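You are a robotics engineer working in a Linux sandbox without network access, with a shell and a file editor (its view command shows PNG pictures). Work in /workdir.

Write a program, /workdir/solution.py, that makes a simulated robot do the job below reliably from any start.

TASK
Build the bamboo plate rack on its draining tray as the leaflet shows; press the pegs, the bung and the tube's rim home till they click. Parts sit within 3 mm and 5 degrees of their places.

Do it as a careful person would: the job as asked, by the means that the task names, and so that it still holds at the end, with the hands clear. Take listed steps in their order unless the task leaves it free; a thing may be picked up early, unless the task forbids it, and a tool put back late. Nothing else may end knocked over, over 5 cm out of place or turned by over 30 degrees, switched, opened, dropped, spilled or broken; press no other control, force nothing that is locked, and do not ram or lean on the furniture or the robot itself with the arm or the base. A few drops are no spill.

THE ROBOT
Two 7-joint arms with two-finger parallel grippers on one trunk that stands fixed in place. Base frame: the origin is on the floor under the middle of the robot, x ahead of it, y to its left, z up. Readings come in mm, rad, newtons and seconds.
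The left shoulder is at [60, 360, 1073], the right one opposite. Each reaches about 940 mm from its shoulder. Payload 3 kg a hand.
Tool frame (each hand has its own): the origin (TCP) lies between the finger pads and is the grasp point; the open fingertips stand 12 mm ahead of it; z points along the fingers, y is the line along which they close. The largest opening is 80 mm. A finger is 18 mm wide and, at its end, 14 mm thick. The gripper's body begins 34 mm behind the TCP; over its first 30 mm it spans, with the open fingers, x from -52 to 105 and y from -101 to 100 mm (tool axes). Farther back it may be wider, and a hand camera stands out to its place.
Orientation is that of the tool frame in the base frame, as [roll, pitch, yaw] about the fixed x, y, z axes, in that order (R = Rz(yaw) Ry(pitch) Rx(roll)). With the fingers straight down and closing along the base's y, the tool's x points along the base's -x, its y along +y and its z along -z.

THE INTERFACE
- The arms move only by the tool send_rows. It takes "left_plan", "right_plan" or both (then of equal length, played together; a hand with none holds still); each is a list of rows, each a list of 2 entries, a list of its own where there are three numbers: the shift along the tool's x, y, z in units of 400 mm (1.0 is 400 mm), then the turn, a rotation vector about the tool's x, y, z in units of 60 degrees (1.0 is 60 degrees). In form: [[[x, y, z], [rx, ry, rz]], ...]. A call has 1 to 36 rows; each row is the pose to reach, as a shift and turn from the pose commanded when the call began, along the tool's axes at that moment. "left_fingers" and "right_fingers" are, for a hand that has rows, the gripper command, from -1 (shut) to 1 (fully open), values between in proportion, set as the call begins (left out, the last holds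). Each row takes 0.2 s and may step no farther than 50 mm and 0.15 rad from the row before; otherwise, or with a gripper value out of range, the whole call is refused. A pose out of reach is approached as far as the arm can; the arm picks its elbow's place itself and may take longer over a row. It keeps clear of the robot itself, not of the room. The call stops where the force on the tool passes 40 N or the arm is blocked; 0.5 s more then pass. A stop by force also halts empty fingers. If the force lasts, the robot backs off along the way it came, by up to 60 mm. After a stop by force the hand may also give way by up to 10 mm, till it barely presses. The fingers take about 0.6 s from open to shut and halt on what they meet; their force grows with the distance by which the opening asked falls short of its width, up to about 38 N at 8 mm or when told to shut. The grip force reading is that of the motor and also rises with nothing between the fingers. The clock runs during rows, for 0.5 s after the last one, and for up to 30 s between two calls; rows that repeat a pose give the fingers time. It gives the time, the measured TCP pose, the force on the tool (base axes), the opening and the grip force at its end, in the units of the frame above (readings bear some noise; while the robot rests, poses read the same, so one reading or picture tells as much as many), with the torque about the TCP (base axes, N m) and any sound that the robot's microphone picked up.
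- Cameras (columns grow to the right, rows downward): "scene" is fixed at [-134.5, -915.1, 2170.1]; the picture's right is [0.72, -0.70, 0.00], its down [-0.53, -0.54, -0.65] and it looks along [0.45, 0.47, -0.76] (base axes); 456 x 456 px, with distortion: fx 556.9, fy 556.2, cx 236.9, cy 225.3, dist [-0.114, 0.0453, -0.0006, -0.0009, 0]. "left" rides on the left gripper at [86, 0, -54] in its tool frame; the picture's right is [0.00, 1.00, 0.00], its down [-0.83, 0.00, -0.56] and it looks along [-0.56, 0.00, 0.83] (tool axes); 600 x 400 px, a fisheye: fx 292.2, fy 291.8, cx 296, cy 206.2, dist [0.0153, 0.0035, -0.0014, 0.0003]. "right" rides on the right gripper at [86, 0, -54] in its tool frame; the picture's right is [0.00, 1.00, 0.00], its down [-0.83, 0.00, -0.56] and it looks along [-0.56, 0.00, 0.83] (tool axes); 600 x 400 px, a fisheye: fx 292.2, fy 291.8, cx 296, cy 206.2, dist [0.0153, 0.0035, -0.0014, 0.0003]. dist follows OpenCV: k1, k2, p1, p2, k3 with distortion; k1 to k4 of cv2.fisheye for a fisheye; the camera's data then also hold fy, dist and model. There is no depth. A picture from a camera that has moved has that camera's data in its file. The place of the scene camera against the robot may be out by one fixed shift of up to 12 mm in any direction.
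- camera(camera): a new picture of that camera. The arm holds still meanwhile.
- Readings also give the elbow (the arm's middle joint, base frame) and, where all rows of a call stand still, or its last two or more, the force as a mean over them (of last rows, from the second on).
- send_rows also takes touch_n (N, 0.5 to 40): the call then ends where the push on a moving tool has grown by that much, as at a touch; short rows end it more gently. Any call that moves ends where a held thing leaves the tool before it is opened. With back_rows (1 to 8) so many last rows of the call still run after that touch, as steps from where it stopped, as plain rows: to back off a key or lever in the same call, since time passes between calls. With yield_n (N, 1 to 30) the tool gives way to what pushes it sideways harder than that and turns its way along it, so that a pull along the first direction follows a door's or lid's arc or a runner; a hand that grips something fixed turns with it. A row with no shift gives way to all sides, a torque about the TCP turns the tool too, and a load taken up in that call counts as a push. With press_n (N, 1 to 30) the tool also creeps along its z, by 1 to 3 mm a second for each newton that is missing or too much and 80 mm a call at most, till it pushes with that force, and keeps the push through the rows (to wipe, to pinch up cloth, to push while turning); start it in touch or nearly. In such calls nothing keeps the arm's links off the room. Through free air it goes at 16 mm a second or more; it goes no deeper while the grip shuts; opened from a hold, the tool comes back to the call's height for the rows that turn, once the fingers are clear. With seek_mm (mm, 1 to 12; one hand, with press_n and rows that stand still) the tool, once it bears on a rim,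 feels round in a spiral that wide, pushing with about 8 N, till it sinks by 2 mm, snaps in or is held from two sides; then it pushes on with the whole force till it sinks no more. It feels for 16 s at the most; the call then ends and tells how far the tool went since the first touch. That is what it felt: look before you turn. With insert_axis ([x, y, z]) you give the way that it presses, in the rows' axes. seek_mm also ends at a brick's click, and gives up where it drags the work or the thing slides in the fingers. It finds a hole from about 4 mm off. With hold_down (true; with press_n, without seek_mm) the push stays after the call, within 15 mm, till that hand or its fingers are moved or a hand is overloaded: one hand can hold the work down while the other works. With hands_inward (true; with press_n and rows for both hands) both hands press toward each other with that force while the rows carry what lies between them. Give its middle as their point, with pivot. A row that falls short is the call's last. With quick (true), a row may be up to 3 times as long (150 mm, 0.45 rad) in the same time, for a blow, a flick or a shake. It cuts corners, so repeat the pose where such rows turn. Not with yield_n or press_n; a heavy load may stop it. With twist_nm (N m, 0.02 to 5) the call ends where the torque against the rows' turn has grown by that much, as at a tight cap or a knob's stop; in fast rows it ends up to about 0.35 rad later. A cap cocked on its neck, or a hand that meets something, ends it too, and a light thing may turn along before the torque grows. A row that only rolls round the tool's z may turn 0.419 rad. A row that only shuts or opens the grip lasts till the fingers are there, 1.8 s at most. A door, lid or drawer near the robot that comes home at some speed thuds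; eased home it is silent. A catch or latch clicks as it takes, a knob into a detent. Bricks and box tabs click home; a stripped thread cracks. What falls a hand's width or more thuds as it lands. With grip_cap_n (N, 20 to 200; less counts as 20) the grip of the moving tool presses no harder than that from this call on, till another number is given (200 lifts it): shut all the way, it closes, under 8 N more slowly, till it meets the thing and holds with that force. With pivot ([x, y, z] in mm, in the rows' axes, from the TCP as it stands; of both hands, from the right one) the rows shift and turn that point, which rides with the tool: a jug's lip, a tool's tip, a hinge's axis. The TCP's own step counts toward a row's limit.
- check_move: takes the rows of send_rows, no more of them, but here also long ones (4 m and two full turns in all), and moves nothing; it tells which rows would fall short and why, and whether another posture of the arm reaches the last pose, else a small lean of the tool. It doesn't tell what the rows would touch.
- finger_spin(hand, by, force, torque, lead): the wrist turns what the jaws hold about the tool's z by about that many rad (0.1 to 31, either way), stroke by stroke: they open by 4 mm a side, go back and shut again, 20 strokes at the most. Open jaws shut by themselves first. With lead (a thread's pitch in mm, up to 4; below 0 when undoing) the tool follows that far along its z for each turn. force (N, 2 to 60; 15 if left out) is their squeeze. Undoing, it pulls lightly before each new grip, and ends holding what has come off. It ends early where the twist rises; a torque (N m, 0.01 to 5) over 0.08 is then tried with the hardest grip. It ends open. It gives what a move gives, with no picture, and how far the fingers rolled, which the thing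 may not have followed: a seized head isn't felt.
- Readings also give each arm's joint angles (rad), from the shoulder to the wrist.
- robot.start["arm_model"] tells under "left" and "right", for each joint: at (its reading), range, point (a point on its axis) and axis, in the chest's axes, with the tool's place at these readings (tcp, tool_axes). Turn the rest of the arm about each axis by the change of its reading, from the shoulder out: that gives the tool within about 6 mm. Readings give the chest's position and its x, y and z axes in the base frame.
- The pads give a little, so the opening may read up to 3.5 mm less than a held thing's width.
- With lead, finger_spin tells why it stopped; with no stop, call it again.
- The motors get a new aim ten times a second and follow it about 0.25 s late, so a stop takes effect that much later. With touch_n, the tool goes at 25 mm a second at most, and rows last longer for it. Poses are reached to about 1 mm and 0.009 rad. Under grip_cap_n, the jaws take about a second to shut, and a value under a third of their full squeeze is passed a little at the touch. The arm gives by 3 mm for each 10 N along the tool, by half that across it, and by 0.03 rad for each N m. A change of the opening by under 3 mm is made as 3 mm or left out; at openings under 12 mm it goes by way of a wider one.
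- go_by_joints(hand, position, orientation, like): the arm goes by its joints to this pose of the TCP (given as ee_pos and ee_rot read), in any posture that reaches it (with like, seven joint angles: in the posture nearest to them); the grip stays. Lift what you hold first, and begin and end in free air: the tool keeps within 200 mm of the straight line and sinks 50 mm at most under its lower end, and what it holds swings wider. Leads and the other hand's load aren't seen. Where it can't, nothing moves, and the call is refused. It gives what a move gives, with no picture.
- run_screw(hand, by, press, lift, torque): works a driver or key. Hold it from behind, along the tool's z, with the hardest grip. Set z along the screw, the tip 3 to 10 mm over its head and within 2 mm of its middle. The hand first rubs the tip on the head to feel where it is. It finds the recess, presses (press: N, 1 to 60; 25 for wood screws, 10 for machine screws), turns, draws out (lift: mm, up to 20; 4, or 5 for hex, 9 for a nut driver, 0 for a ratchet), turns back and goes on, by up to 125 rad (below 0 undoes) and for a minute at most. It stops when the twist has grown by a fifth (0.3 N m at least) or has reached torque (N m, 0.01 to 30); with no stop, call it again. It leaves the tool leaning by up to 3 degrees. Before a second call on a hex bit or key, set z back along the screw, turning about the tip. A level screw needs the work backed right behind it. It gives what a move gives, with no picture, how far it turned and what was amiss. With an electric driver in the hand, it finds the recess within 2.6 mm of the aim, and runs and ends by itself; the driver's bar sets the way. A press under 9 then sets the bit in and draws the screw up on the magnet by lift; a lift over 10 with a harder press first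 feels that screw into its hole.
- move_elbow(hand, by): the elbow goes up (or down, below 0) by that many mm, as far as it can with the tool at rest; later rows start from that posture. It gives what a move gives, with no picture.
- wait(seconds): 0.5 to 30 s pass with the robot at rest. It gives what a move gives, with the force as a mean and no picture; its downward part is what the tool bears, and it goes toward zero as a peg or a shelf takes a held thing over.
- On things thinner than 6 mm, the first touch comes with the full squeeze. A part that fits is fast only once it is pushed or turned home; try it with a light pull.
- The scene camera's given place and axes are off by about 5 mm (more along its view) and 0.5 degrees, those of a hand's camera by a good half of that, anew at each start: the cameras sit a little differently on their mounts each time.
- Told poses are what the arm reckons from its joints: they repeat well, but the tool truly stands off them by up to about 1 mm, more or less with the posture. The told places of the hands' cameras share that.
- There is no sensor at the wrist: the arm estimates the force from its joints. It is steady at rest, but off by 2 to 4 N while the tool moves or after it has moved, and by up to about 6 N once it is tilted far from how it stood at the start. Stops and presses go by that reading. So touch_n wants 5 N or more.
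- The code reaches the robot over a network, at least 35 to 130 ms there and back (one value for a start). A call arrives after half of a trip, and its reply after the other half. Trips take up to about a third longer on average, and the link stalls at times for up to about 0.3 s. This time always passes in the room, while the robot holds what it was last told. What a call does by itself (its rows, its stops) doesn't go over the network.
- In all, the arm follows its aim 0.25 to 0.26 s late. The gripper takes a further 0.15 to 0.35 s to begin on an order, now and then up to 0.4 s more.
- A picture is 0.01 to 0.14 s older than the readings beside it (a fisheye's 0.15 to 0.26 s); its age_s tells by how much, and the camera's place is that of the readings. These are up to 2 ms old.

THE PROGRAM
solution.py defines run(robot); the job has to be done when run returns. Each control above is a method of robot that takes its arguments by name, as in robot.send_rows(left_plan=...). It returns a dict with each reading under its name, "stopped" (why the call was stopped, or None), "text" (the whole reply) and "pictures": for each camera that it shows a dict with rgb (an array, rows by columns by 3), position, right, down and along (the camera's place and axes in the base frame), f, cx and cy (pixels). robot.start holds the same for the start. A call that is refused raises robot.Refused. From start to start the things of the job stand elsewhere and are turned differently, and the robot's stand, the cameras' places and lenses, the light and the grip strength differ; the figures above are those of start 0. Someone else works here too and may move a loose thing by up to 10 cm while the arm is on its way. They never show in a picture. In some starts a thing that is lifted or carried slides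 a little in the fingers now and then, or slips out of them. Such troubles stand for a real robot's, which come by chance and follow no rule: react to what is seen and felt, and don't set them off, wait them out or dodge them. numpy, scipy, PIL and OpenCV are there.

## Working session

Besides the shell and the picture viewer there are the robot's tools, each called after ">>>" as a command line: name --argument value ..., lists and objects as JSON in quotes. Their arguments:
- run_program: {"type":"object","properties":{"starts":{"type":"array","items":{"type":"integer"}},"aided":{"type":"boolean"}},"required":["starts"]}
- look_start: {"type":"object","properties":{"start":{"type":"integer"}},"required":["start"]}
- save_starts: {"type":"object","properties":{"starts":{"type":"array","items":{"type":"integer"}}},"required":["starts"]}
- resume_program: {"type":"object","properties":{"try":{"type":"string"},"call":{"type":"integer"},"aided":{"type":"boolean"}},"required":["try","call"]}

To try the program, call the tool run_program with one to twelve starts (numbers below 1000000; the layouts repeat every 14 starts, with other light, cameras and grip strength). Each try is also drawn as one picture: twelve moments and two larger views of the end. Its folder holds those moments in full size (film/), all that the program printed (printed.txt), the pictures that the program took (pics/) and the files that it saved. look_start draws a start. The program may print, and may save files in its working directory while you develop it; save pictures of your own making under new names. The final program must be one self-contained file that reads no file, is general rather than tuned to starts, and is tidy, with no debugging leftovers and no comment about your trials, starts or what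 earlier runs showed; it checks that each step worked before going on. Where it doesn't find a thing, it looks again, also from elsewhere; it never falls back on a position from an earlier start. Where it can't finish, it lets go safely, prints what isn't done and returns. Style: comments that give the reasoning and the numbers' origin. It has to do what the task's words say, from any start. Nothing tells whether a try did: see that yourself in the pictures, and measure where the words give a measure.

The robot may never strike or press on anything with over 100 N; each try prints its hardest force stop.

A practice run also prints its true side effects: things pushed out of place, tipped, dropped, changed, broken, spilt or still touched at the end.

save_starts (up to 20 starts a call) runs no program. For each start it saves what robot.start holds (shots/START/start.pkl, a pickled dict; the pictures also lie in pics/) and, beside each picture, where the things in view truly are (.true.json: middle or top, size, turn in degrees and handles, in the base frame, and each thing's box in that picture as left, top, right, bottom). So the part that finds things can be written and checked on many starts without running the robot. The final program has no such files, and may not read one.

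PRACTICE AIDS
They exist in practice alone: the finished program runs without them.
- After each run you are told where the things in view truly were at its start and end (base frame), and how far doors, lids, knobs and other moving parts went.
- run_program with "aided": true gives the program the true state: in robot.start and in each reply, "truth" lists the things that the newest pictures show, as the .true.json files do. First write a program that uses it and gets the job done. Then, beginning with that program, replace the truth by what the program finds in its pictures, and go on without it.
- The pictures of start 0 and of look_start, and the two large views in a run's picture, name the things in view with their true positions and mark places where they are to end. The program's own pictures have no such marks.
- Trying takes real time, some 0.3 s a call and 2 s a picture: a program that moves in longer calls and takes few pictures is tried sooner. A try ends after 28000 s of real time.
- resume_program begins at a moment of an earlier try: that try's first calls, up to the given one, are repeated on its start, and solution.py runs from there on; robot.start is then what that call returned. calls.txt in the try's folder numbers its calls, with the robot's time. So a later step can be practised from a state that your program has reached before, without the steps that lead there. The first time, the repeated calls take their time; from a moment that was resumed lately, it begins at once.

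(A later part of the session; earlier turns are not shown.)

>>> run_program --starts '[187,188,189,190,191,192,193,194,195,196,197,198]'

```text
start 187: the program ran to its end; ended at 971 s after 434 calls; force stops 0; side effects: none; picture: runs/065_start187/film.png
truly, at the start (base frame, mm): draining tray middle [701.0, 44.0, 751.0], turned -97.0 degrees; rack foot middle [713.0, 278.0, 752.0], turned 1.0 degrees; rack rail middle [898.0, 141.0, 751.0], turned 104.0 degrees; rack foot middle [829.0, 367.0, 752.0], turned 19.0 degrees; rack rail middle [671.0, 472.0, 751.0], turned 68.0 degrees; drain sieve middle [564.0, -224.0, 744.0], turned 99.0 degrees; chopstick tube middle [744.0, -371.0, 792.0], turned 99.0 degrees; rack peg middle [664.0, -192.0, 784.0], turned -96.0 degrees; rack peg middle [707.0, -196.0, 784.0], turned -96.0 degrees; rack peg middle [751.0, -201.0, 784.0], turned -96.0 degrees; rack peg middle [795.0, -205.0, 784.0], turned -96.0 degrees; rack peg middle [839.0, -210.0, 784.0], turned -96.0 degrees; rack peg middle [659.0, -236.0, 784.0], turned -96.0 degrees; rack peg middle [703.0, -240.0, 784.0], turned -96.0 degrees; rack peg middle [747.0, -245.0, 784.0], turned -96.0 degrees; rack peg middle [791.0, -249.0, 784.0], turned -96.0 degrees
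truly, at the end (base frame, mm): draining tray middle [703.0, 43.0, 751.0], turned -97.0 degrees; rack foot middle [718.0, 175.0, 756.0], turned -7.0 degrees; rack rail middle [668.0, 84.0, 765.0], turned -97.0 degrees; rack foot middle [695.0, -16.0, 756.0], turned -7.0 degrees; rack rail middle [744.0, 75.0, 765.0], turned 83.0 degrees; chopstick tube middle [722.0, -83.0, 805.0], turned 94.0 degrees; rack peg middle [735.0, 3.0, 804.0], turned -68.0 degrees; rack peg middle [740.0, 39.0, 804.0], turned -97.0 degrees; rack peg middle [744.0, 75.0, 804.0], turned 53.0 degrees; rack peg middle [748.0, 111.0, 804.0], turned -52.0 degrees; rack peg middle [660.0, 13.0, 804.0], turned -112.0 degrees; rack peg middle [677.0, 156.0, 804.0], turned -97.0 degrees; rack peg middle [673.0, 120.0, 804.0], turned -112.0 degrees; rack peg middle [669.0, 85.0, 804.0], turned -81.0 degrees; rack peg middle [664.0, 49.0, 804.0], turned -97.0 degrees; rack peg middle [753.0, 146.0, 804.0], turned -67.0 degrees
The rack is built.

start 188: the program ran to its end; ended at 1130 s after 477 calls; force stops 0; side effects: none; picture: runs/065_start188/film.png
truly, at the start (base frame, mm): draining tray middle [717.0, 95.0, 751.0], turned 15.0 degrees; rack foot middle [692.0, 317.0, 752.0], turned -13.0 degrees; rack rail middle [704.0, 440.0, 751.0], turned -4.0 degrees; rack foot middle [891.0, 282.0, 752.0], turned 21.0 degrees; rack rail middle [790.0, 563.0, 751.0], turned 30.0 degrees; drain sieve middle [742.0, -355.0, 744.0], turned 59.0 degrees; chopstick tube middle [579.0, -156.0, 792.0], turned 121.0 degrees; rack peg middle [681.0, -88.0, 784.0], turned -92.0 degrees; rack peg middle [725.0, -89.0, 784.0], turned -92.0 degrees; rack peg middle [769.0,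 -90.0, 784.0], turned -92.0 degrees; rack peg middle [813.0, -92.0, 784.0], turned -92.0 degrees; rack peg middle [857.0, -93.0, 784.0], turned -92.0 degrees; rack peg middle [680.0, -132.0, 784.0], turned -92.0 degrees; rack peg middle [724.0, -133.0, 784.0], turned -92.0 degrees; rack peg middle [768.0, -134.0, 784.0], turned -92.0 degrees; rack peg middle [812.0, -136.0, 784.0], turned -92.0 degrees
truly, at the end (base frame, mm): draining tray middle [717.0, 96.0, 751.0], turned 14.0 degrees; rack foot middle [586.0, 63.0, 756.0], turned -76.0 degrees; rack rail middle [688.0, 50.0, 765.0], turned 14.0 degrees; rack foot middle [772.0, 110.0, 756.0], turned -76.0 degrees; rack rail middle [670.0, 124.0, 765.0], turned 14.0 degrees; chopstick tube middle [827.0, 159.0, 805.0], turned 116.0 degrees; rack peg middle [600.0, 106.0, 804.0], turned -90.0 degrees; rack peg middle [653.0, 41.0, 804.0], turned -91.0 degrees; rack peg middle [688.0, 50.0, 804.0], turned -91.0 degrees; rack peg middle [704.0, 133.0, 804.0], turned -76.0 degrees; rack peg middle [740.0, 141.0, 804.0], turned -76.0 degrees; rack peg middle [618.0, 32.0, 804.0], turned -45.0 degrees; rack peg middle [635.0, 115.0, 804.0], turned -91.0 degrees; rack peg middle [670.0, 124.0, 804.0], turned -91.0 degrees; rack peg middle [723.0, 59.0, 804.0], turned -91.0 degrees; rack peg middle [758.0, 68.0, 804.0], turned -75.0 degrees
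The rack is built.

start 189: the program ran to its end; ended at 1023 s after 441 calls; force stops 0; side effects: none; picture: runs/065_start189/film.png
truly, at the start (base frame, mm): draining tray middle [788.0, -101.0, 751.0], turned -80.0 degrees; rack foot middle [735.0, 116.0, 752.0], turned 1.0 degrees; rack rail middle [760.0, 245.0, 751.0], turned 0.0 degrees; rack foot middle [669.0, 165.0, 752.0], turned -177.0 degrees; rack rail middle [781.0, 371.0, 751.0], turned 30.0 degrees; drain sieve middle [631.0, -367.0, 744.0], turned 140.0 degrees; chopstick tube middle [576.0, -459.0, 792.0], turned -38.0 degrees; rack peg middle [735.0, -370.0, 784.0], turned -81.0 degrees; rack peg middle [778.0, -363.0, 784.0], turned -81.0 degrees; rack peg middle [822.0, -356.0, 784.0], turned -81.0 degrees; rack peg middle [865.0, -349.0, 784.0], turned -81.0 degrees; rack peg middle [908.0, -342.0, 784.0], turned -81.0 degrees; rack peg middle [742.0, -413.0, 784.0], turned -81.0 degrees; rack peg middle [785.0, -406.0, 784.0], turned -81.0 degrees; rack peg middle [829.0, -399.0, 784.0], turned -81.0 degrees; rack peg middle [872.0, -392.0, 784.0], turned -81.0 degrees
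truly, at the end (base frame, mm): draining tray middle [769.0, -77.0, 751.0], turned -79.0 degrees; rack foot middle [744.0, 55.0, 756.0], turned 11.0 degrees; rack rail middle [799.0, -33.0, 765.0], turned -79.0 degrees; rack foot middle [779.0, -134.0, 756.0], turned -170.0 degrees; rack rail middle [724.0, -47.0, 765.0], turned 101.0 degrees; chopstick tube middle [825.0, -190.0, 805.0], turned -40.0 degrees; rack peg middle [786.0, 38.0, 804.0], turned -50.0 degrees; rack peg middle [792.0, 3.0, 804.0], turned -35.0 degrees; rack peg middle [799.0, -33.0, 804.0], turned -80.0 degrees; rack peg middle [805.0, -68.0, 804.0], turned -79.0 degrees; rack peg middle [812.0, -103.0, 804.0], turned -109.0 degrees; rack peg middle [737.0, -117.0, 804.0], turned -79.0 degrees; rack peg middle [731.0, -82.0, 804.0], turned -79.0 degrees; rack peg middle [724.0, -46.0, 804.0], turned -94.0 degrees; rack peg middle [717.0, -11.0, 804.0], turned 71.0 degrees; rack peg middle [711.0, 24.0, 804.0], turned -80.0 degrees
The rack is built.

start 190: the program ran to its end; ended at 912 s after 404 calls; force stops 0; side effects: none; picture: runs/065_start190/film.png
truly, at the start (base frame, mm): draining tray middle [758.0, 36.0, 751.0], turned -91.0 degrees; rack foot middle [849.0, 274.0, 752.0], turned -6.0 degrees; rack rail middle [786.0, 376.0, 751.0], turned 1.0 degrees; rack foot middle [650.0, 332.0, 752.0], turned -4.0 degrees; rack rail middle [703.0, 469.0, 751.0], turned 17.0 degrees; drain sieve middle [699.0, -350.0, 744.0], turned -119.0 degrees; chopstick tube middle [819.0, -418.0, 792.0], turned 54.0 degrees; rack peg middle [672.0, -173.0, 784.0], turned -90.0 degrees; rack peg middle [716.0, -173.0, 784.0], turned -90.0 degrees; rack peg middle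 [760.0, -173.0, 784.0], turned -90.0 degrees; rack peg middle [804.0, -173.0, 784.0], turned -90.0 degrees; rack peg middle [848.0, -173.0, 784.0], turned -90.0 degrees; rack peg middle [672.0, -217.0, 784.0], turned -90.0 degrees; rack peg middle [716.0, -217.0, 784.0], turned -90.0 degrees; rack peg middle [760.0, -217.0, 784.0], turned -90.0 degrees; rack peg middle [804.0, -217.0, 784.0], turned -90.0 degrees
truly, at the end (base frame, mm): draining tray middle [758.0, 35.0, 751.0], turned -91.0 degrees; rack foot middle [756.0, -23.0, 756.0], turned -1.0 degrees; rack rail middle [796.0, 72.0, 765.0], turned -91.0 degrees; rack foot middle [761.0, 169.0, 756.0], turned -1.0 degrees; rack rail middle [720.0, 73.0, 765.0], turned -91.0 degrees; chopstick tube middle [789.0, -87.0, 805.0], turned 64.0 degrees; rack peg middle [798.0, 144.0, 804.0], turned -76.0 degrees; rack peg middle [797.0, 108.0, 804.0], turned -1.0 degrees; rack peg middle [797.0, 72.0, 804.0], turned -1.0 degrees; rack peg middle [796.0, 36.0, 804.0], turned -46.0 degrees; rack peg middle [795.0, 0.0, 804.0], turned -46.0 degrees; rack peg middle [722.0, 145.0, 804.0], turned -76.0 degrees; rack peg middle [721.0, 109.0, 804.0], turned 13.0 degrees; rack peg middle [720.0, 73.0, 804.0], turned -76.0 degrees; rack peg middle [719.0, 37.0, 804.0], turned -77.0 degrees; rack peg middle [718.0, 1.0, 804.0], turned -107.0 degrees
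The rack is built.

start 191: the program ran to its end; ended at 966 s after 410 calls; force stops 0; side effects: none; picture: runs/065_start191/film.png
truly, at the start (base frame, mm): draining tray middle [744.0, -44.0, 751.0], turned 99.0 degrees; rack foot middle [699.0, 420.0, 752.0], turned 114.0 degrees; rack rail middle [678.0, 245.0, 751.0], turned 0.0 degrees; rack foot middle [829.0, 173.0, 752.0], turned 2.0 degrees; rack rail middle [762.0, 289.0, 751.0], turned 3.0 degrees; drain sieve middle [570.0, -227.0, 744.0], turned -149.0 degrees; chopstick tube middle [929.0, -390.0, 792.0], turned -138.0 degrees; rack peg middle [631.0, -323.0, 784.0], turned -97.0 degrees; rack peg middle [675.0, -328.0, 784.0], turned -97.0 degrees; rack peg middle [718.0, -334.0, 784.0], turned -97.0 degrees; rack peg middle [762.0, -340.0, 784.0], turned -97.0 degrees; rack peg middle [806.0, -345.0, 784.0], turned -97.0 degrees; rack peg middle [625.0, -366.0, 784.0], turned -97.0 degrees; rack peg middle [669.0, -372.0, 784.0], turned -97.0 degrees; rack peg middle [713.0, -378.0, 784.0], turned -97.0 degrees; rack peg middle [756.0, -383.0, 784.0], turned -97.0 degrees
truly, at the end (base frame, mm): draining tray middle [746.0, -41.0, 751.0], turned 99.0 degrees; rack foot middle [737.0, 17.0, 756.0], turned -171.0 degrees; rack rail middle [714.0, -84.0, 765.0], turned -81.0 degrees; rack foot middle [766.0, -173.0, 756.0], turned 9.0 degrees; rack rail middle [789.0, -73.0, 765.0], turned -81.0 degrees; drain sieve middle [694.0, 74.0, 748.0], turned 9.0 degrees; chopstick tube middle [693.0, 75.0, 805.0], turned -131.0 degrees; rack peg middle [778.0, -2.0, 804.0], turned -97.0 degrees; rack peg middle [784.0, -37.0, 804.0], turned -97.0 degrees; rack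 peg middle [789.0, -72.0, 804.0], turned -96.0 degrees; rack peg middle [794.0, -108.0, 804.0], turned -97.0 degrees; rack peg middle [800.0, -144.0, 804.0], turned -97.0 degrees; rack peg middle [703.0, -13.0, 804.0], turned -96.0 degrees; rack peg middle [708.0, -48.0, 804.0], turned -96.0 degrees; rack peg middle [714.0, -84.0, 804.0], turned -97.0 degrees; rack peg middle [719.0, -120.0, 804.0], turned -97.0 degrees
The rack is built.

start 192: the program ran to its end; ended at 995 s after 432 calls; force stops 0; side effects: none; picture: runs/065_start192/film.png
truly, at the start (base frame, mm): draining tray middle [788.0, 2.0, 751.0], turned -78.0 degrees; rack foot middle [774.0, 240.0, 752.0], turned 3.0 degrees; rack rail middle [690.0, 491.0, 751.0], turned -17.0 degrees; rack foot middle [615.0, 227.0, 752.0], turned -80.0 degrees; rack rail middle [820.0, 343.0, 751.0], turned 170.0 degrees; drain sieve middle [603.0, -461.0, 744.0], turned 57.0 degrees; chopstick tube middle [844.0, -416.0, 792.0], turned -60.0 degrees; rack peg middle [636.0, -227.0, 784.0], turned -92.0 degrees; rack peg middle [680.0, -228.0, 784.0], turned -92.0 degrees; rack peg middle [724.0, -230.0, 784.0], turned -92.0 degrees; rack peg middle [768.0, -231.0, 784.0], turned -92.0 degrees; rack peg middle [812.0, -232.0, 784.0], turned -92.0 degrees; rack peg middle [635.0, -271.0, 784.0], turned -92.0 degrees; rack peg middle [679.0, -272.0, 784.0], turned -92.0 degrees; rack peg middle [723.0, -274.0, 784.0], turned -92.0 degrees; rack peg middle [767.0, -275.0, 784.0], turned -92.0 degrees
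truly, at the end (base frame, mm): draining tray middle [755.0, 1.0, 751.0], turned -78.0 degrees; rack foot middle [726.0, 132.0, 756.0], turned 12.0 degrees; rack rail middle [783.0, 46.0, 765.0], turned -78.0 degrees; rack foot middle [767.0, -55.0, 756.0], turned -168.0 degrees; rack rail middle [709.0, 31.0, 765.0], turned 102.0 degrees; chopstick tube middle [814.0, -110.0, 805.0], turned -62.0 degrees; rack peg middle [768.0, 117.0, 804.0], turned -63.0 degrees; rack peg middle [776.0, 82.0, 804.0], turned 12.0 degrees; rack peg middle [783.0, 46.0, 804.0], turned -3.0 degrees; rack peg middle [791.0, 11.0, 804.0], turned -3.0 degrees; rack peg middle [799.0, -24.0, 804.0], turned -78.0 degrees; rack peg middle [724.0, -40.0, 804.0], turned -93.0 degrees; rack peg middle [716.0, -4.0, 804.0], turned -93.0 degrees; rack peg middle [709.0, 31.0, 804.0], turned -93.0 degrees; rack peg middle [701.0, 66.0, 804.0], turned -93.0 degrees; rack peg middle [693.0, 101.0, 804.0], turned -93.0 degrees
The rack is built.

start 193: the program ran to its end; ended at 970 s after 419 calls; force stops 0; side effects: none; picture: runs/065_start193/film.png
truly, at the start (base frame, mm): draining tray middle [766.0, -76.0, 751.0], turned 174.0 degrees; rack foot middle [650.0, 157.0, 752.0], turned 53.0 degrees; rack rail middle [841.0, 336.0, 751.0], turned -177.0 degrees; rack foot middle [809.0, 220.0, 752.0], turned -33.0 degrees; rack rail middle [674.0, 420.0, 751.0], turned 15.0 degrees; drain sieve middle [684.0, -437.0, 744.0], turned 36.0 degrees; chopstick tube middle [771.0, -439.0, 792.0], turned -71.0 degrees; rack peg middle [610.0, -285.0, 784.0], turned -74.0 degrees; rack peg middle [652.0, -273.0, 784.0], turned -74.0 degrees; rack peg middle [694.0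, -261.0, 784.0], turned -74.0 degrees; rack peg middle [737.0, -249.0, 784.0], turned -74.0 degrees; rack peg middle [779.0, -237.0, 784.0], turned -74.0 degrees; rack peg middle [622.0, -328.0, 784.0], turned -74.0 degrees; rack peg middle [664.0, -316.0, 784.0], turned -74.0 degrees; rack peg middle [706.0, -303.0, 784.0], turned -74.0 degrees; rack peg middle [749.0, -291.0, 784.0], turned -74.0 degrees
truly, at the end (base frame, mm): draining tray middle [728.0, -99.0, 751.0], turned 175.0 degrees; rack foot middle [861.0, -111.0, 756.0], turned 85.0 degrees; rack rail middle [768.0, -65.0, 765.0], turned 175.0 degrees; rack foot middle [669.0, -94.0, 756.0], turned -95.0 degrees; rack rail middle [762.0, -140.0, 765.0], turned 175.0 degrees; drain sieve middle [604.0, -122.0, 748.0], turned 45.0 degrees; chopstick tube middle [603.0, -122.0, 805.0], turned -67.0 degrees; rack peg middle [834.0, -147.0, 804.0], turned -80.0 degrees; rack peg middle [804.0, -68.0, 804.0], turned -80.0 degrees; rack peg middle [768.0, -65.0, 804.0], turned -80.0 degrees; rack peg middle [732.0, -62.0, 804.0], turned -80.0 degrees; rack peg middle [697.0, -59.0, 804.0], turned -80.0 degrees; rack peg middle [840.0, -71.0, 804.0], turned -50.0 degrees; rack peg middle [798.0, -144.0, 804.0], turned -80.0 degrees; rack peg middle [762.0, -140.0, 804.0], turned -80.0 degrees; rack peg middle [726.0, -137.0, 804.0], turned -80.0 degrees
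The rack is built.

start 194: the program ran to its end; ended at 1121 s after 478 calls; force stops 0; side effects: none; picture: runs/065_start194/film.png
truly, at the start (base frame, mm): draining tray middle [764.0, 93.0, 751.0], turned -8.0 degrees; rack foot middle [636.0, 330.0, 752.0], turned -16.0 degrees; rack rail middle [816.0, 408.0, 751.0], turned -177.0 degrees; rack foot middle [876.0, 313.0, 752.0], turned 165.0 degrees; rack rail middle [797.0, 484.0, 751.0], turned 15.0 degrees; drain sieve middle [921.0, -418.0, 744.0], turned -144.0 degrees; chopstick tube middle [957.0, -329.0, 792.0], turned 111.0 degrees; rack peg middle [670.0, -199.0, 784.0], turned -92.0 degrees; rack peg middle [714.0, -201.0, 784.0], turned -92.0 degrees; rack peg middle [758.0, -203.0, 784.0], turned -92.0 degrees; rack peg middle [802.0, -204.0, 784.0], turned -92.0 degrees; rack peg middle [845.0, -206.0, 784.0], turned -92.0 degrees; rack peg middle [668.0, -243.0, 784.0], turned -92.0 degrees; rack peg middle [712.0, -245.0, 784.0], turned -92.0 degrees; rack peg middle [756.0, -247.0, 784.0], turned -92.0 degrees; rack peg middle [800.0, -248.0, 784.0], turned -92.0 degrees
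truly, at the end (base frame, mm): draining tray middle [730.0, 123.0, 751.0], turned -9.0 degrees; rack foot middle [597.0, 143.0, 756.0], turned -99.0 degrees; rack rail middle [697.0, 166.0, 765.0], turned 171.0 degrees; rack foot middle [786.0, 115.0, 756.0], turned 81.0 degrees; rack rail middle [686.0, 92.0, 765.0], turned -9.0 degrees; chopstick tube middle [856.0, 138.0, 805.0], turned 117.0 degrees; rack peg middle [768.0, 156.0, 804.0], turned -69.0 degrees; rack peg middle [733.0, 161.0, 804.0], turned -24.0 degrees; rack peg middle [697.0, 166.0, 804.0], turned -39.0 degrees; rack peg middle [662.0, 172.0, 804.0], turned -69.0 degrees; rack peg middle [626.0, 177.0, 804.0], turned -98.0 degrees; rack peg middle [615.0, 103.0, 804.0], turned -84.0 degrees; rack peg middle [650.0, 97.0, 804.0], turned -99.0 degrees; rack peg middle [686.0, 92.0, 804.0], turned -99.0 degrees; rack peg middle [721.0, 87.0, 804.0], turned -69.0 degrees; rack peg middle [757.0, 81.0, 804.0], turned -69.0 degrees
The rack is built.

start 195: the program ran to its end; ended at 917 s after 413 calls; force stops 0; side effects: none; picture: runs/065_start195/film.png
truly, at the start (base frame, mm): draining tray middle [747.0, -4.0, 751.0], turned -88.0 degrees; rack foot middle [750.0, 208.0, 752.0], turned 10.0 degrees; rack rail middle [821.0, 347.0, 751.0], turned -5.0 degrees; rack foot middle [875.0, 280.0, 752.0], turned 7.0 degrees; rack rail middle [674.0, 502.0, 751.0], turned 146.0 degrees; drain sieve middle [586.0, -444.0, 744.0], turned -50.0 degrees; chopstick tube middle [769.0, -429.0, 792.0], turned -165.0 degrees; rack peg middle [685.0, -287.0, 784.0], turned -76.0 degrees; rack peg middle [728.0, -276.0, 784.0], turned -76.0 degrees; rack peg middle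 [771.0, -266.0, 784.0], turned -76.0 degrees; rack peg middle [813.0, -255.0, 784.0], turned -76.0 degrees; rack peg middle [856.0, -245.0, 784.0], turned -76.0 degrees; rack peg middle [696.0, -330.0, 784.0], turned -76.0 degrees; rack peg middle [738.0, -319.0, 784.0], turned -76.0 degrees; rack peg middle [781.0, -309.0, 784.0], turned -76.0 degrees; rack peg middle [824.0, -298.0, 784.0], turned -76.0 degrees
truly, at the end (base frame, mm): draining tray middle [749.0, -3.0, 751.0], turned -88.0 degrees; rack foot middle [743.0, 131.0, 756.0], turned 2.0 degrees; rack rail middle [708.0, 34.0, 765.0], turned -88.0 degrees; rack foot middle [750.0, -61.0, 756.0], turned 2.0 degrees; rack rail middle [784.0, 36.0, 765.0], turned 92.0 degrees; drain sieve middle [788.0, -123.0, 748.0], turned -48.0 degrees; chopstick tube middle [787.0, -124.0, 805.0], turned -169.0 degrees; rack peg middle [787.0, -36.0, 804.0], turned 2.0 degrees; rack peg middle [786.0, 0.0, 804.0], turned -28.0 degrees; rack peg middle [784.0, 36.0, 804.0], turned -42.0 degrees; rack peg middle [783.0, 72.0, 804.0], turned -43.0 degrees; rack peg middle [781.0, 108.0, 804.0], turned -43.0 degrees; rack peg middle [705.0, 106.0, 804.0], turned -73.0 degrees; rack peg middle [707.0, 70.0, 804.0], turned -73.0 degrees; rack peg middle [708.0, 34.0, 804.0], turned -58.0 degrees; rack peg middle [710.0, -2.0, 804.0], turned -72.0 degrees
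The rack is built.

start 196: the program ran to its end; ended at 1156 s after 513 calls; force stops 0; side effects: none; picture: runs/065_start196/film.png
truly, at the start (base frame, mm): draining tray middle [781.0, -101.0, 751.0], turned -109.0 degrees; rack foot middle [652.0, 159.0, 752.0], turned -179.0 degrees; rack rail middle [743.0, 415.0, 751.0], turned 12.0 degrees; rack foot middle [771.0, 211.0, 752.0], turned 169.0 degrees; rack rail middle [684.0, 320.0, 751.0], turned -165.0 degrees; drain sieve middle [923.0, -425.0, 744.0], turned 175.0 degrees; chopstick tube middle [851.0, -526.0, 792.0], turned 49.0 degrees; rack peg middle [651.0, -349.0, 784.0], turned -82.0 degrees; rack peg middle [694.0, -343.0, 784.0], turned -82.0 degrees; rack peg middle [738.0, -336.0, 784.0], turned -82.0 degrees; rack peg middle [781.0, -330.0, 784.0], turned -82.0 degrees; rack peg middle [825.0, -323.0, 784.0], turned -82.0 degrees; rack peg middle [657.0, -393.0, 784.0], turned -82.0 degrees; rack peg middle [701.0, -386.0, 784.0], turned -82.0 degrees; rack peg middle [744.0, -380.0, 784.0], turned -82.0 degrees; rack peg middle [788.0, -373.0, 784.0], turned -82.0 degrees
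truly, at the end (base frame, mm): draining tray middle [783.0, -99.0, 751.0], turned -108.0 degrees; rack foot middle [825.0, 27.0, 756.0], turned 162.0 degrees; rack rail middle [758.0, -52.0, 765.0], turned -108.0 degrees; rack foot middle [764.0, -155.0, 756.0], turned 162.0 degrees; rack rail middle [830.0, -76.0, 765.0], turned -108.0 degrees; drain sieve middle [778.0, -226.0, 748.0], turned -38.0 degrees; chopstick tube middle [777.0, -225.0, 805.0], turned 46.0 degrees; rack peg middle [853.0, -7.0, 804.0], turned -4.0 degrees; rack peg middle [842.0, -41.0, 804.0], turned -48.0 degrees; rack peg middle [830.0, -75.0, 805.0], turned -64.0 degrees; rack peg middle [819.0, -110.0, 805.0], turned -64.0 degrees; rack peg middle [808.0, -144.0, 804.0], turned -78.0 degrees; rack peg middle [781.0, 16.0, 804.0], turned -80.0 degrees; rack peg middle [770.0, -18.0, 804.0], turned -80.0 degrees; rack peg middle [758.0, -52.0, 804.0], turned -78.0 degrees; rack peg middle [747.0, -86.0, 804.0], turned -167.0 degrees
The rack is built.

start 197: the program ran to its end; ended at 937 s after 421 calls; force stops 0; side effects: none; picture: runs/065_start197/film.png
truly, at the start (base frame, mm): draining tray middle [749.0, -100.0, 751.0], turned -88.0 degrees; rack foot middle [597.0, 28.0, 752.0], turned -105.0 degrees; rack rail middle [793.0, 184.0, 751.0], turned -8.0 degrees; rack foot middle [735.0, 126.0, 752.0], turned 2.0 degrees; rack rail middle [888.0, 377.0, 751.0], turned -147.0 degrees; drain sieve middle [562.0, -290.0, 744.0], turned -8.0 degrees; chopstick tube middle [705.0, -525.0, 792.0], turned -17.0 degrees; rack peg middle [684.0, -311.0, 784.0], turned -95.0 degrees; rack peg middle [728.0, -315.0, 784.0], turned -95.0 degrees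; rack peg middle [772.0, -318.0, 784.0], turned -95.0 degrees; rack peg middle [816.0, -322.0, 784.0], turned -95.0 degrees; rack peg middle [860.0, -326.0, 784.0], turned -95.0 degrees; rack peg middle [681.0, -355.0, 784.0], turned -95.0 degrees; rack peg middle [725.0, -359.0, 784.0], turned -95.0 degrees; rack peg middle [769.0, -362.0, 784.0], turned -95.0 degrees; rack peg middle [812.0, -366.0, 784.0], turned -95.0 degrees
truly, at the end (base frame, mm): draining tray middle [749.0, -102.0, 751.0], turned -88.0 degrees; rack foot middle [751.0, -160.0, 756.0], turned -178.0 degrees; rack rail middle [785.0, -63.0, 765.0], turned -88.0 degrees; rack foot middle [743.0, 32.0, 756.0], turned 2.0 degrees; rack rail middle [709.0, -65.0, 765.0], turned 92.0 degrees; drain sieve middle [789.0, -222.0, 748.0], turned -4.0 degrees; chopstick tube middle [788.0, -222.0, 805.0], turned -15.0 degrees; rack peg middle [782.0, 9.0, 804.0], turned -58.0 degrees; rack peg middle [711.0, -101.0, 804.0], turned -87.0 degrees; rack peg middle [709.0, -65.0, 804.0], turned -103.0 degrees; rack peg middle [707.0, -29.0, 804.0], turned -103.0 degrees; rack peg middle [788.0, -135.0, 804.0], turned 63.0 degrees; rack peg middle [712.0, -137.0, 804.0], turned -87.0 degrees; rack peg middle [784.0, -27.0, 804.0], turned -103.0 degrees; rack peg middle [785.0, -63.0, 804.0], turned -103.0 degrees; rack peg middle [787.0, -99.0, 804.0], turned -103.0 degrees
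The rack is built.

start 198: the program ran to its end; ended at 966 s after 426 calls; force stops 0; side effects: none; picture: runs/065_start198/film.png
truly, at the start (base frame, mm): draining tray middle [762.0, -68.0, 751.0], turned -91.0 degrees; rack foot middle [601.0, 42.0, 752.0], turned -105.0 degrees; rack rail middle [754.0, 314.0, 751.0], turned 0.0 degrees; rack foot middle [833.0, 207.0, 752.0], turned 55.0 degrees; rack rail middle [731.0, 464.0, 751.0], turned -19.0 degrees; drain sieve middle [580.0, -150.0, 744.0], turned 30.0 degrees; chopstick tube middle [629.0, -369.0, 792.0], turned -37.0 degrees; rack peg middle [740.0, -285.0, 784.0], turned -91.0 degrees; rack peg middle [784.0, -285.0, 784.0], turned -91.0 degrees; rack peg middle [828.0, -286.0, 784.0], turned -91.0 degrees; rack peg middle [872.0, -287.0, 784.0], turned -91.0 degrees; rack peg middle [916.0, -287.0, 784.0], turned -91.0 degrees; rack peg middle [739.0, -328.0, 784.0], turned -91.0 degrees; rack peg middle [783.0, -329.0, 784.0], turned -91.0 degrees; rack peg middle [827.0, -330.0, 784.0], turned -91.0 degrees; rack peg middle [871.0, -331.0, 784.0], turned -91.0 degrees
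truly, at the end (base frame, mm): draining tray middle [764.0, -68.0, 751.0], turned -91.0 degrees; rack foot middle [767.0, 67.0, 756.0], turned 179.0 degrees; rack rail middle [727.0, -28.0, 765.0], turned -91.0 degrees; rack foot middle [763.0, -125.0, 756.0], turned -1.0 degrees; rack rail middle [803.0, -31.0, 765.0], turned -91.0 degrees; drain sieve middle [796.0, -190.0, 748.0], turned 28.0 degrees; chopstick tube middle [796.0, -191.0, 805.0], turned -43.0 degrees; rack peg middle [805.0, 41.0, 804.0], turned -17.0 degrees; rack peg middle [804.0, 5.0, 804.0], turned -32.0 degrees; rack peg middle [803.0, -31.0, 804.0], turned 76.0 degrees; rack peg middle [802.0, -67.0, 804.0], turned -121.0 degrees; rack peg middle [802.0, -103.0, 804.0], turned 44.0 degrees; rack peg middle [728.0, 44.0, 804.0], turned -91.0 degrees; rack peg middle [728.0, 8.0, 804.0], turned -77.0 degrees; rack peg middle [727.0, -28.0, 804.0], turned -77.0 degrees; rack peg middle [726.0, -64.0, 804.0], turned 44.0 degrees
The rack is built.
```

```bash
cd /workdir; ./st 065 | sed -E 's/ poke-?[01]\.[0-9]+//g; s/ \([0-9. ]+\)//g; s/\| pe[LR]( [0-9.~!-]+)+ //g; s/\| pe\*[0-9]+ //g' | cut -c1-520; for d in runs/065_*; do echo -n "$(grep -c '^PEG.*True' $d/log.txt)/$(grep -c 'heard: snap\|heard: click' $d/log.txt) "; done
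```

```text
065_start187 buL 7.6 2.1 !24 | foL 0.3 | foL 0.7 | raL 0.8 | raL -0.5 | siR <sieve is not where it was> {[ 581.07 -175.26 744.5 ] [0. 0. 1.] pic365} | siR 0.5 | tuR 1.0 | riR>rest down0.73 | riR 2.1 !24
065_start188 buR>rest down-0.67 | buL 7.9 2.9 !24 | foL 0.5 | foL 1.7 poke6.54 ~0.44 | raL 0.7 | raL 0.4 | siR>rest down-0.28 | siL -0.5 | tuL 0.6 | riR>rest down0.31 | riL 1.7 !24
065_start189 buR 6.9 2.7 !24 | foL 0.4 | foR 6.7 1.2 poke6.14 ~0.44 PULL | raL 0.5 | raL 0.1 | siR -0.6 | tuR -0.0 | riR 7.7 1.9 !24
065_start190 buR 2.7 !24 | foL 3.6 0.2 | foL 6.4 1.3 | raL -0.4 | raL 0.4 | siR -0.1 | tuR <tube is not where it was> {[ 762.84 -339.49 792.5 ] [0. 0. 1.] pic369} | tuR 0.1 | riR 1.9 !24
065_start191 buR 2.4 !24 | foL 0.5 | foL 0.5 | raL 0.2 | raL 5.0 0.4 | siR <sieve is not where it was> {[ 567.3 -227.14 744.5 ] [-0. -0. 1.] pic349} | siR 0.9 | tuR 0.7 | riR 1.8 !24
065_start192 pull left [-32.   0.   0.] [-90.  -93.5  17. ] | buR 2.6 !24 | foL 0.5 | foL 0.6 | raL 2.8 | raL 0.5 | siR -0.9 | tuR 0.3 <tube does not sit right> {[ 815.23 -109.4 805.02] [-0. -0. 1.] pic409} | riR 7.5 1.9 !24
065_start193 pull left [-40.7 -23.5   0. ] [-40.   -93.5   19.98] | buR 2.4 !24 | foR 5.1 1.7 poke5.72 ~0.02 | foL <foot is not where it was> {[853.79 246.02 752. ] [ 0. -0. 1.] pic100} | foL 0.4 | raL 0.4 | raL 0.3 | siR -0.5 | tuR 1.1 | riR 2.1 !24
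065_start194 pull left [-33.23  33.23   0.  ] [-90.  -93.5  17. ] | buL 2.1 !24 | foL 0.4 | foL 1.5 poke2.10 poke7.19 ~1.09 | raL 0.4 | raL 0.5 | siR>rest down0.10 | siL 0.5 | tuR>rest down-0.37 | tuL 0.6 | riR>rest down0.21 | riL 1.4 !24
065_start195 buR 9.0 8.6 9.3 9.8 3.0 !24 | foL 0.7 | foL 0.3 | raL 0.2 | raL 0.7 | siR -1.3 | tuR 0.4 | riR 1.4 !24
065_start196 buR 9.1 3.2 !24 | foL 0.7 | foL 5.8 0.9 | raL>rest down-0.91 | raR 1.1 | raL 0.2 | peR <peg slip> {[ 721.1 -171.74 749.92] [-1. 0. 0.] pic337} | peR>rest <arm fell short of its way> {[ 721.56 -171.88 749.92] [-1. 0. 0.] pic350} | peR>rest down0.12 {[619.06 117.04 746.42] [-1. 0. 0.] pic373} | peL>rest down0.45 {[617.93 119.96 779.25] [-0. -0. 1.] pic397} | siR 2.7 3.0 2.8 2.9 3.0 3.2 3.1 2.4 | tuR 0.8 | riR 1.8 !24
065_start197 buR 7.7 8.1 2.6 !24 | foL 3.3 4.6 -0.2 | foR 0.3 | raL 0.1 | raL 0.7 | siR -0.4 | tuR 0.6 | riR 2.2 !24
065_start198 buR 7.7 2.7 !24 | foL 0.5 | foL 3.0 0.9 | raL SLID-5.93 0.2 | raL 0.6 | peR <peg slip> {[ 825.11 -274.52 794.25] [0. 0. 1.] pic205} | siR 1.8 2.4 -0.2 | tuR 0.6 | riR 1.8 !24
10/12 10/12 10/12 10/12 10/12 10/12 10/12 10/12 10/12 10/12 10/12 10/12 
```

```bash
cd /workdir; rm -rf old/src17; cp -r src old/src17; python3 fin.py tmp/final.py; grep -n -i -E "note\(|# dev|trial|start [0-9]|earlier run|debug|pickle|open\(|print\(" tmp/final.py; sed -n 1,60p tmp/final.py
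```

```text
2475 lines; 0 over 120: []
831:def footprint(thing):
839:            or any(inside(footprint(other), thing.middle) > 0 for other in standing))
1035:        floor = max(FLOORS.get(thing.kind, 0) * (inside(footprint(thing), part.middle) > 0) for thing in others)
2236:        may_stir = part in self.put_off or (part.kind == "peg" and inside(footprint(self.tray), part.middle) > 0)
2468:        print(f"Not finished: {trouble}.")
2469:        print("Still to be fitted:", ", ".join(f"{count} x {kind}" for kind, count in missing.items()))
2471:        print("The rack is built.")
2475:        print("The hands could not be moved clear:", trouble)
"""Builds the bamboo plate rack on its draining tray, in the order of the leaflet.

Every part is a known shape, which is found in the hand cameras' pictures and fitted to the edges there. A planner
picks the hand and the hold with which a part can be both taken and put in. The part is then aimed by sight, let into
its seat by touch, and checked by its click, its height or a picture. If a part has been moved, or slips out of the
fingers, it is looked for again, righted if need be, and taken anew.
"""

import contextlib
import copy
import functools
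import itertools
from collections import Counter, namedtuple

import cv2
import numpy as np
from scipy import ndimage
from scipy.spatial.transform import Rotation

# ----------------------------------------------------------------------------
# Poses: 4 x 4 matrices, in mm; angles in degrees unless a name says otherwise.
# ----------------------------------------------------------------------------

UP = np.array([0.0, 0.0, 1.0])


def pose_of(position=(0, 0, 0), yaw=0.0, pitch=0.0, roll=0.0):
    pose = np.eye(4)
    pose[:3, :3] = Rotation.from_euler("ZYX", [yaw, pitch, roll], degrees=True).as_matrix()
    pose[:3, 3] = position
    return pose


def inverse(pose):
    result = np.eye(4)
    result[:3, :3] = pose[:3, :3].T
    result[:3, 3] = -pose[:3, :3].T @ pose[:3, 3]
    return result


def apply(pose, points):
    return np.asarray(points, float) @ pose[:3, :3].T + pose[:3, 3]


def shifted(pose, by):
    result = pose.copy()
    result[..., :3, 3] += by
    return result


def raised(pose, by):
    return shifted(pose, by * UP)


def from_twist(twist):
    """Pose from a shift (mm) and a rotation vector (rad)."""
    pose = np.eye(4)
    pose[:3, :3] = Rotation.from_rotvec(twist[3:]).as_matrix()
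    pose[:3, 3] = twist[:3]
    return pose
```

```bash
cd /workdir; sed -n 60,700p tmp/final.py | grep -n -E '^\s*#|"""|  # ' | cut -c1-170
```

```text
9:    """The pose after a turn (a pose at the origin) about a point."""
18:    """The points at each of many poses."""
30:# ----------------------------------------------------------------------------
31:# Shapes. Each is a few boxes and upright cylinders, with its origin in the middle
32:# of its underside. The sizes were measured in rectified hand-camera pictures.
33:# ----------------------------------------------------------------------------
35:# How surfaces look beside the table's green: log brightness, log R/G and log G/B.
36:# Taking them relative to the table removes exposure and colour cast.
42:# Steel beside white, and bamboo beside the brown holder, may be the brighter or the darker, as the light falls.
43:# These are the steps that remain in any light: the steel is a little bluer, the bamboo yellower for its brightness.
49:# half holds a box's half sizes, or a cylinder's radius, bore radius and half height.
68:    """Evenly spaced offsets from the middle of a length, clear of its ends."""
74:    """Solids, with points along their edges to look for in pictures, and more on their flanks to keep clear of."""
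102:        """The fixed edges plus the outlines of the cylinders as seen from eye."""
119:# The tray's x runs toward the end with the socket; the socket lies on its +y side.
133:HOLDER_HEIGHT, PEG_IN_HOLDER = 15.0, 4.0  # the second is the height of a peg's lower end
136:# Where the leaflet puts the parts: pegs on their rail, the rim on the tube, all others on the tray.
168:    """A 450 mm wide card that leans back by 42 degrees, as steps that enclose it; its x points back."""
198:# The parts look the same from both ends, or from all sides, so it is only this axis and its roll that matter.
203:    """A shape at a pose. One that is held, or sits in another thing, rides along with that parent."""
234:        """The thing and the things that it rides on."""
239:    """The pose, raised or lowered till the part's lowest point is at this height."""
244:    """All solids of these things as arrays, with the index of the thing they belong to."""
254:    """Where rays enter and leave the space between -half and half."""
261:    """Where rays enter and leave an endless upright cylinder."""
270:    """Distance and look of what each ray meets first; the table where it meets no solid."""
296:    """The points in a thing's frame, as three rows of x, y and z, which are faster to work on than columns."""
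302:    """Signed distance of points from a thing's surface."""
320:    """The least room between balls (..., n, 3) and things, counted up to enough."""
332:# ----------------------------------------------------------------------------
333:# Pictures, and fitting shapes to the edges in them.
334:# ----------------------------------------------------------------------------
338:    """What the hand hides from its own camera, in the tool frame, a little oversize."""
349:    """A small error in where a hand camera is said to sit, in the camera's axes."""
356:    """A hand-camera picture, with the tool pose and finger gap it was taken at."""
367:        self.sway = Mount()  # the arm's own error in this posture
370:        # The 4 keeps the logarithm quiet in the darkest pixels.
383:        """The same camera with the tool at another pose, for working out what it would show."""
408:        """Inside the frame and the lens's image circle, which ends 1.05 rad off the axis."""
416:    """Image values at an array of pixels (rows by columns by 2)."""
421:# Shading changes brightness much more than hue, so brightness counts least in telling surfaces apart.
426:    """Whether the balls round two things overlap as seen from eye."""
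434:    """The thing's edge points that the picture should show, and the change of look across each."""
440:    length = np.linalg.norm(along, axis=1) / 0.1 * thing.shape.step  # pixels that a point stands for
444:    # An edge is usable where the same two surfaces lie 0.5 and 2.5 px to either side of it.
460:    # Edges between like colours may vanish in side light, so they count less.
469:    """Search up to reach pixels across each expected edge; adds its offset and whether it was found."""
479:    # The best match to the expected change, as a share of it, nearer places slightly preferred.
487:    # Where hue alone tells, shadows don't count; and no shadow on white can pass for the table's green.
495:    # The lens blurs plain RGB values, so the edge lies where they are half way between its two sides.
508:    """A pose to be fitted: how far (mm, degrees) it may stray along and about the axes of frame."""
524:        """How the points' heights along their normals change with each of the six motions."""
531:    """A thing that rests on something level: free to slide and to turn about the vertical."""
536:    """A held thing: the fingers close up to 3 mm off their middle, and it turns most easily about the pads."""
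541:    """The camera truly stands off its told place by up to about 1 mm, with the arm's posture."""
545:SHARED = 0.25  # neighbouring edge points share their errors, so four count as one
549:    """Normals of the planes through the eye and each edge, scaled so that a height over one comes out in pixels."""
555:    """Move the unknown poses till the things' edges lie on those in the pictures (robust Gauss-Newton).
558:    """
567:            # In a wide search the faint edges would only find their neighbours.
576:                # Each point has to lie in the plane through the eye and the edge that was seen.
597:    """The share of the edges of a thing, and of all that sits in it, found in their places; and how many there are."""
609:    """How unsure (mm) a fit to this picture would leave the level place of a point that rides on an unknown."""
621:# A start for a fit: the thing's pose, what makes its unknowns, the reaches, and how much better it must turn out.
626:    """Fit a thing from each guess and keep the pose with most edges found less missed; returns the share found."""
```

```bash
cd /workdir; python3 fin.py; python3 -m py_compile solution.py; md5sum solution.py; cp solution.py old/final_066.py
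```

```text
2475 lines; 0 over 120: []
64839b2f0b04acc2683be10bc2db51ef  solution.py
```

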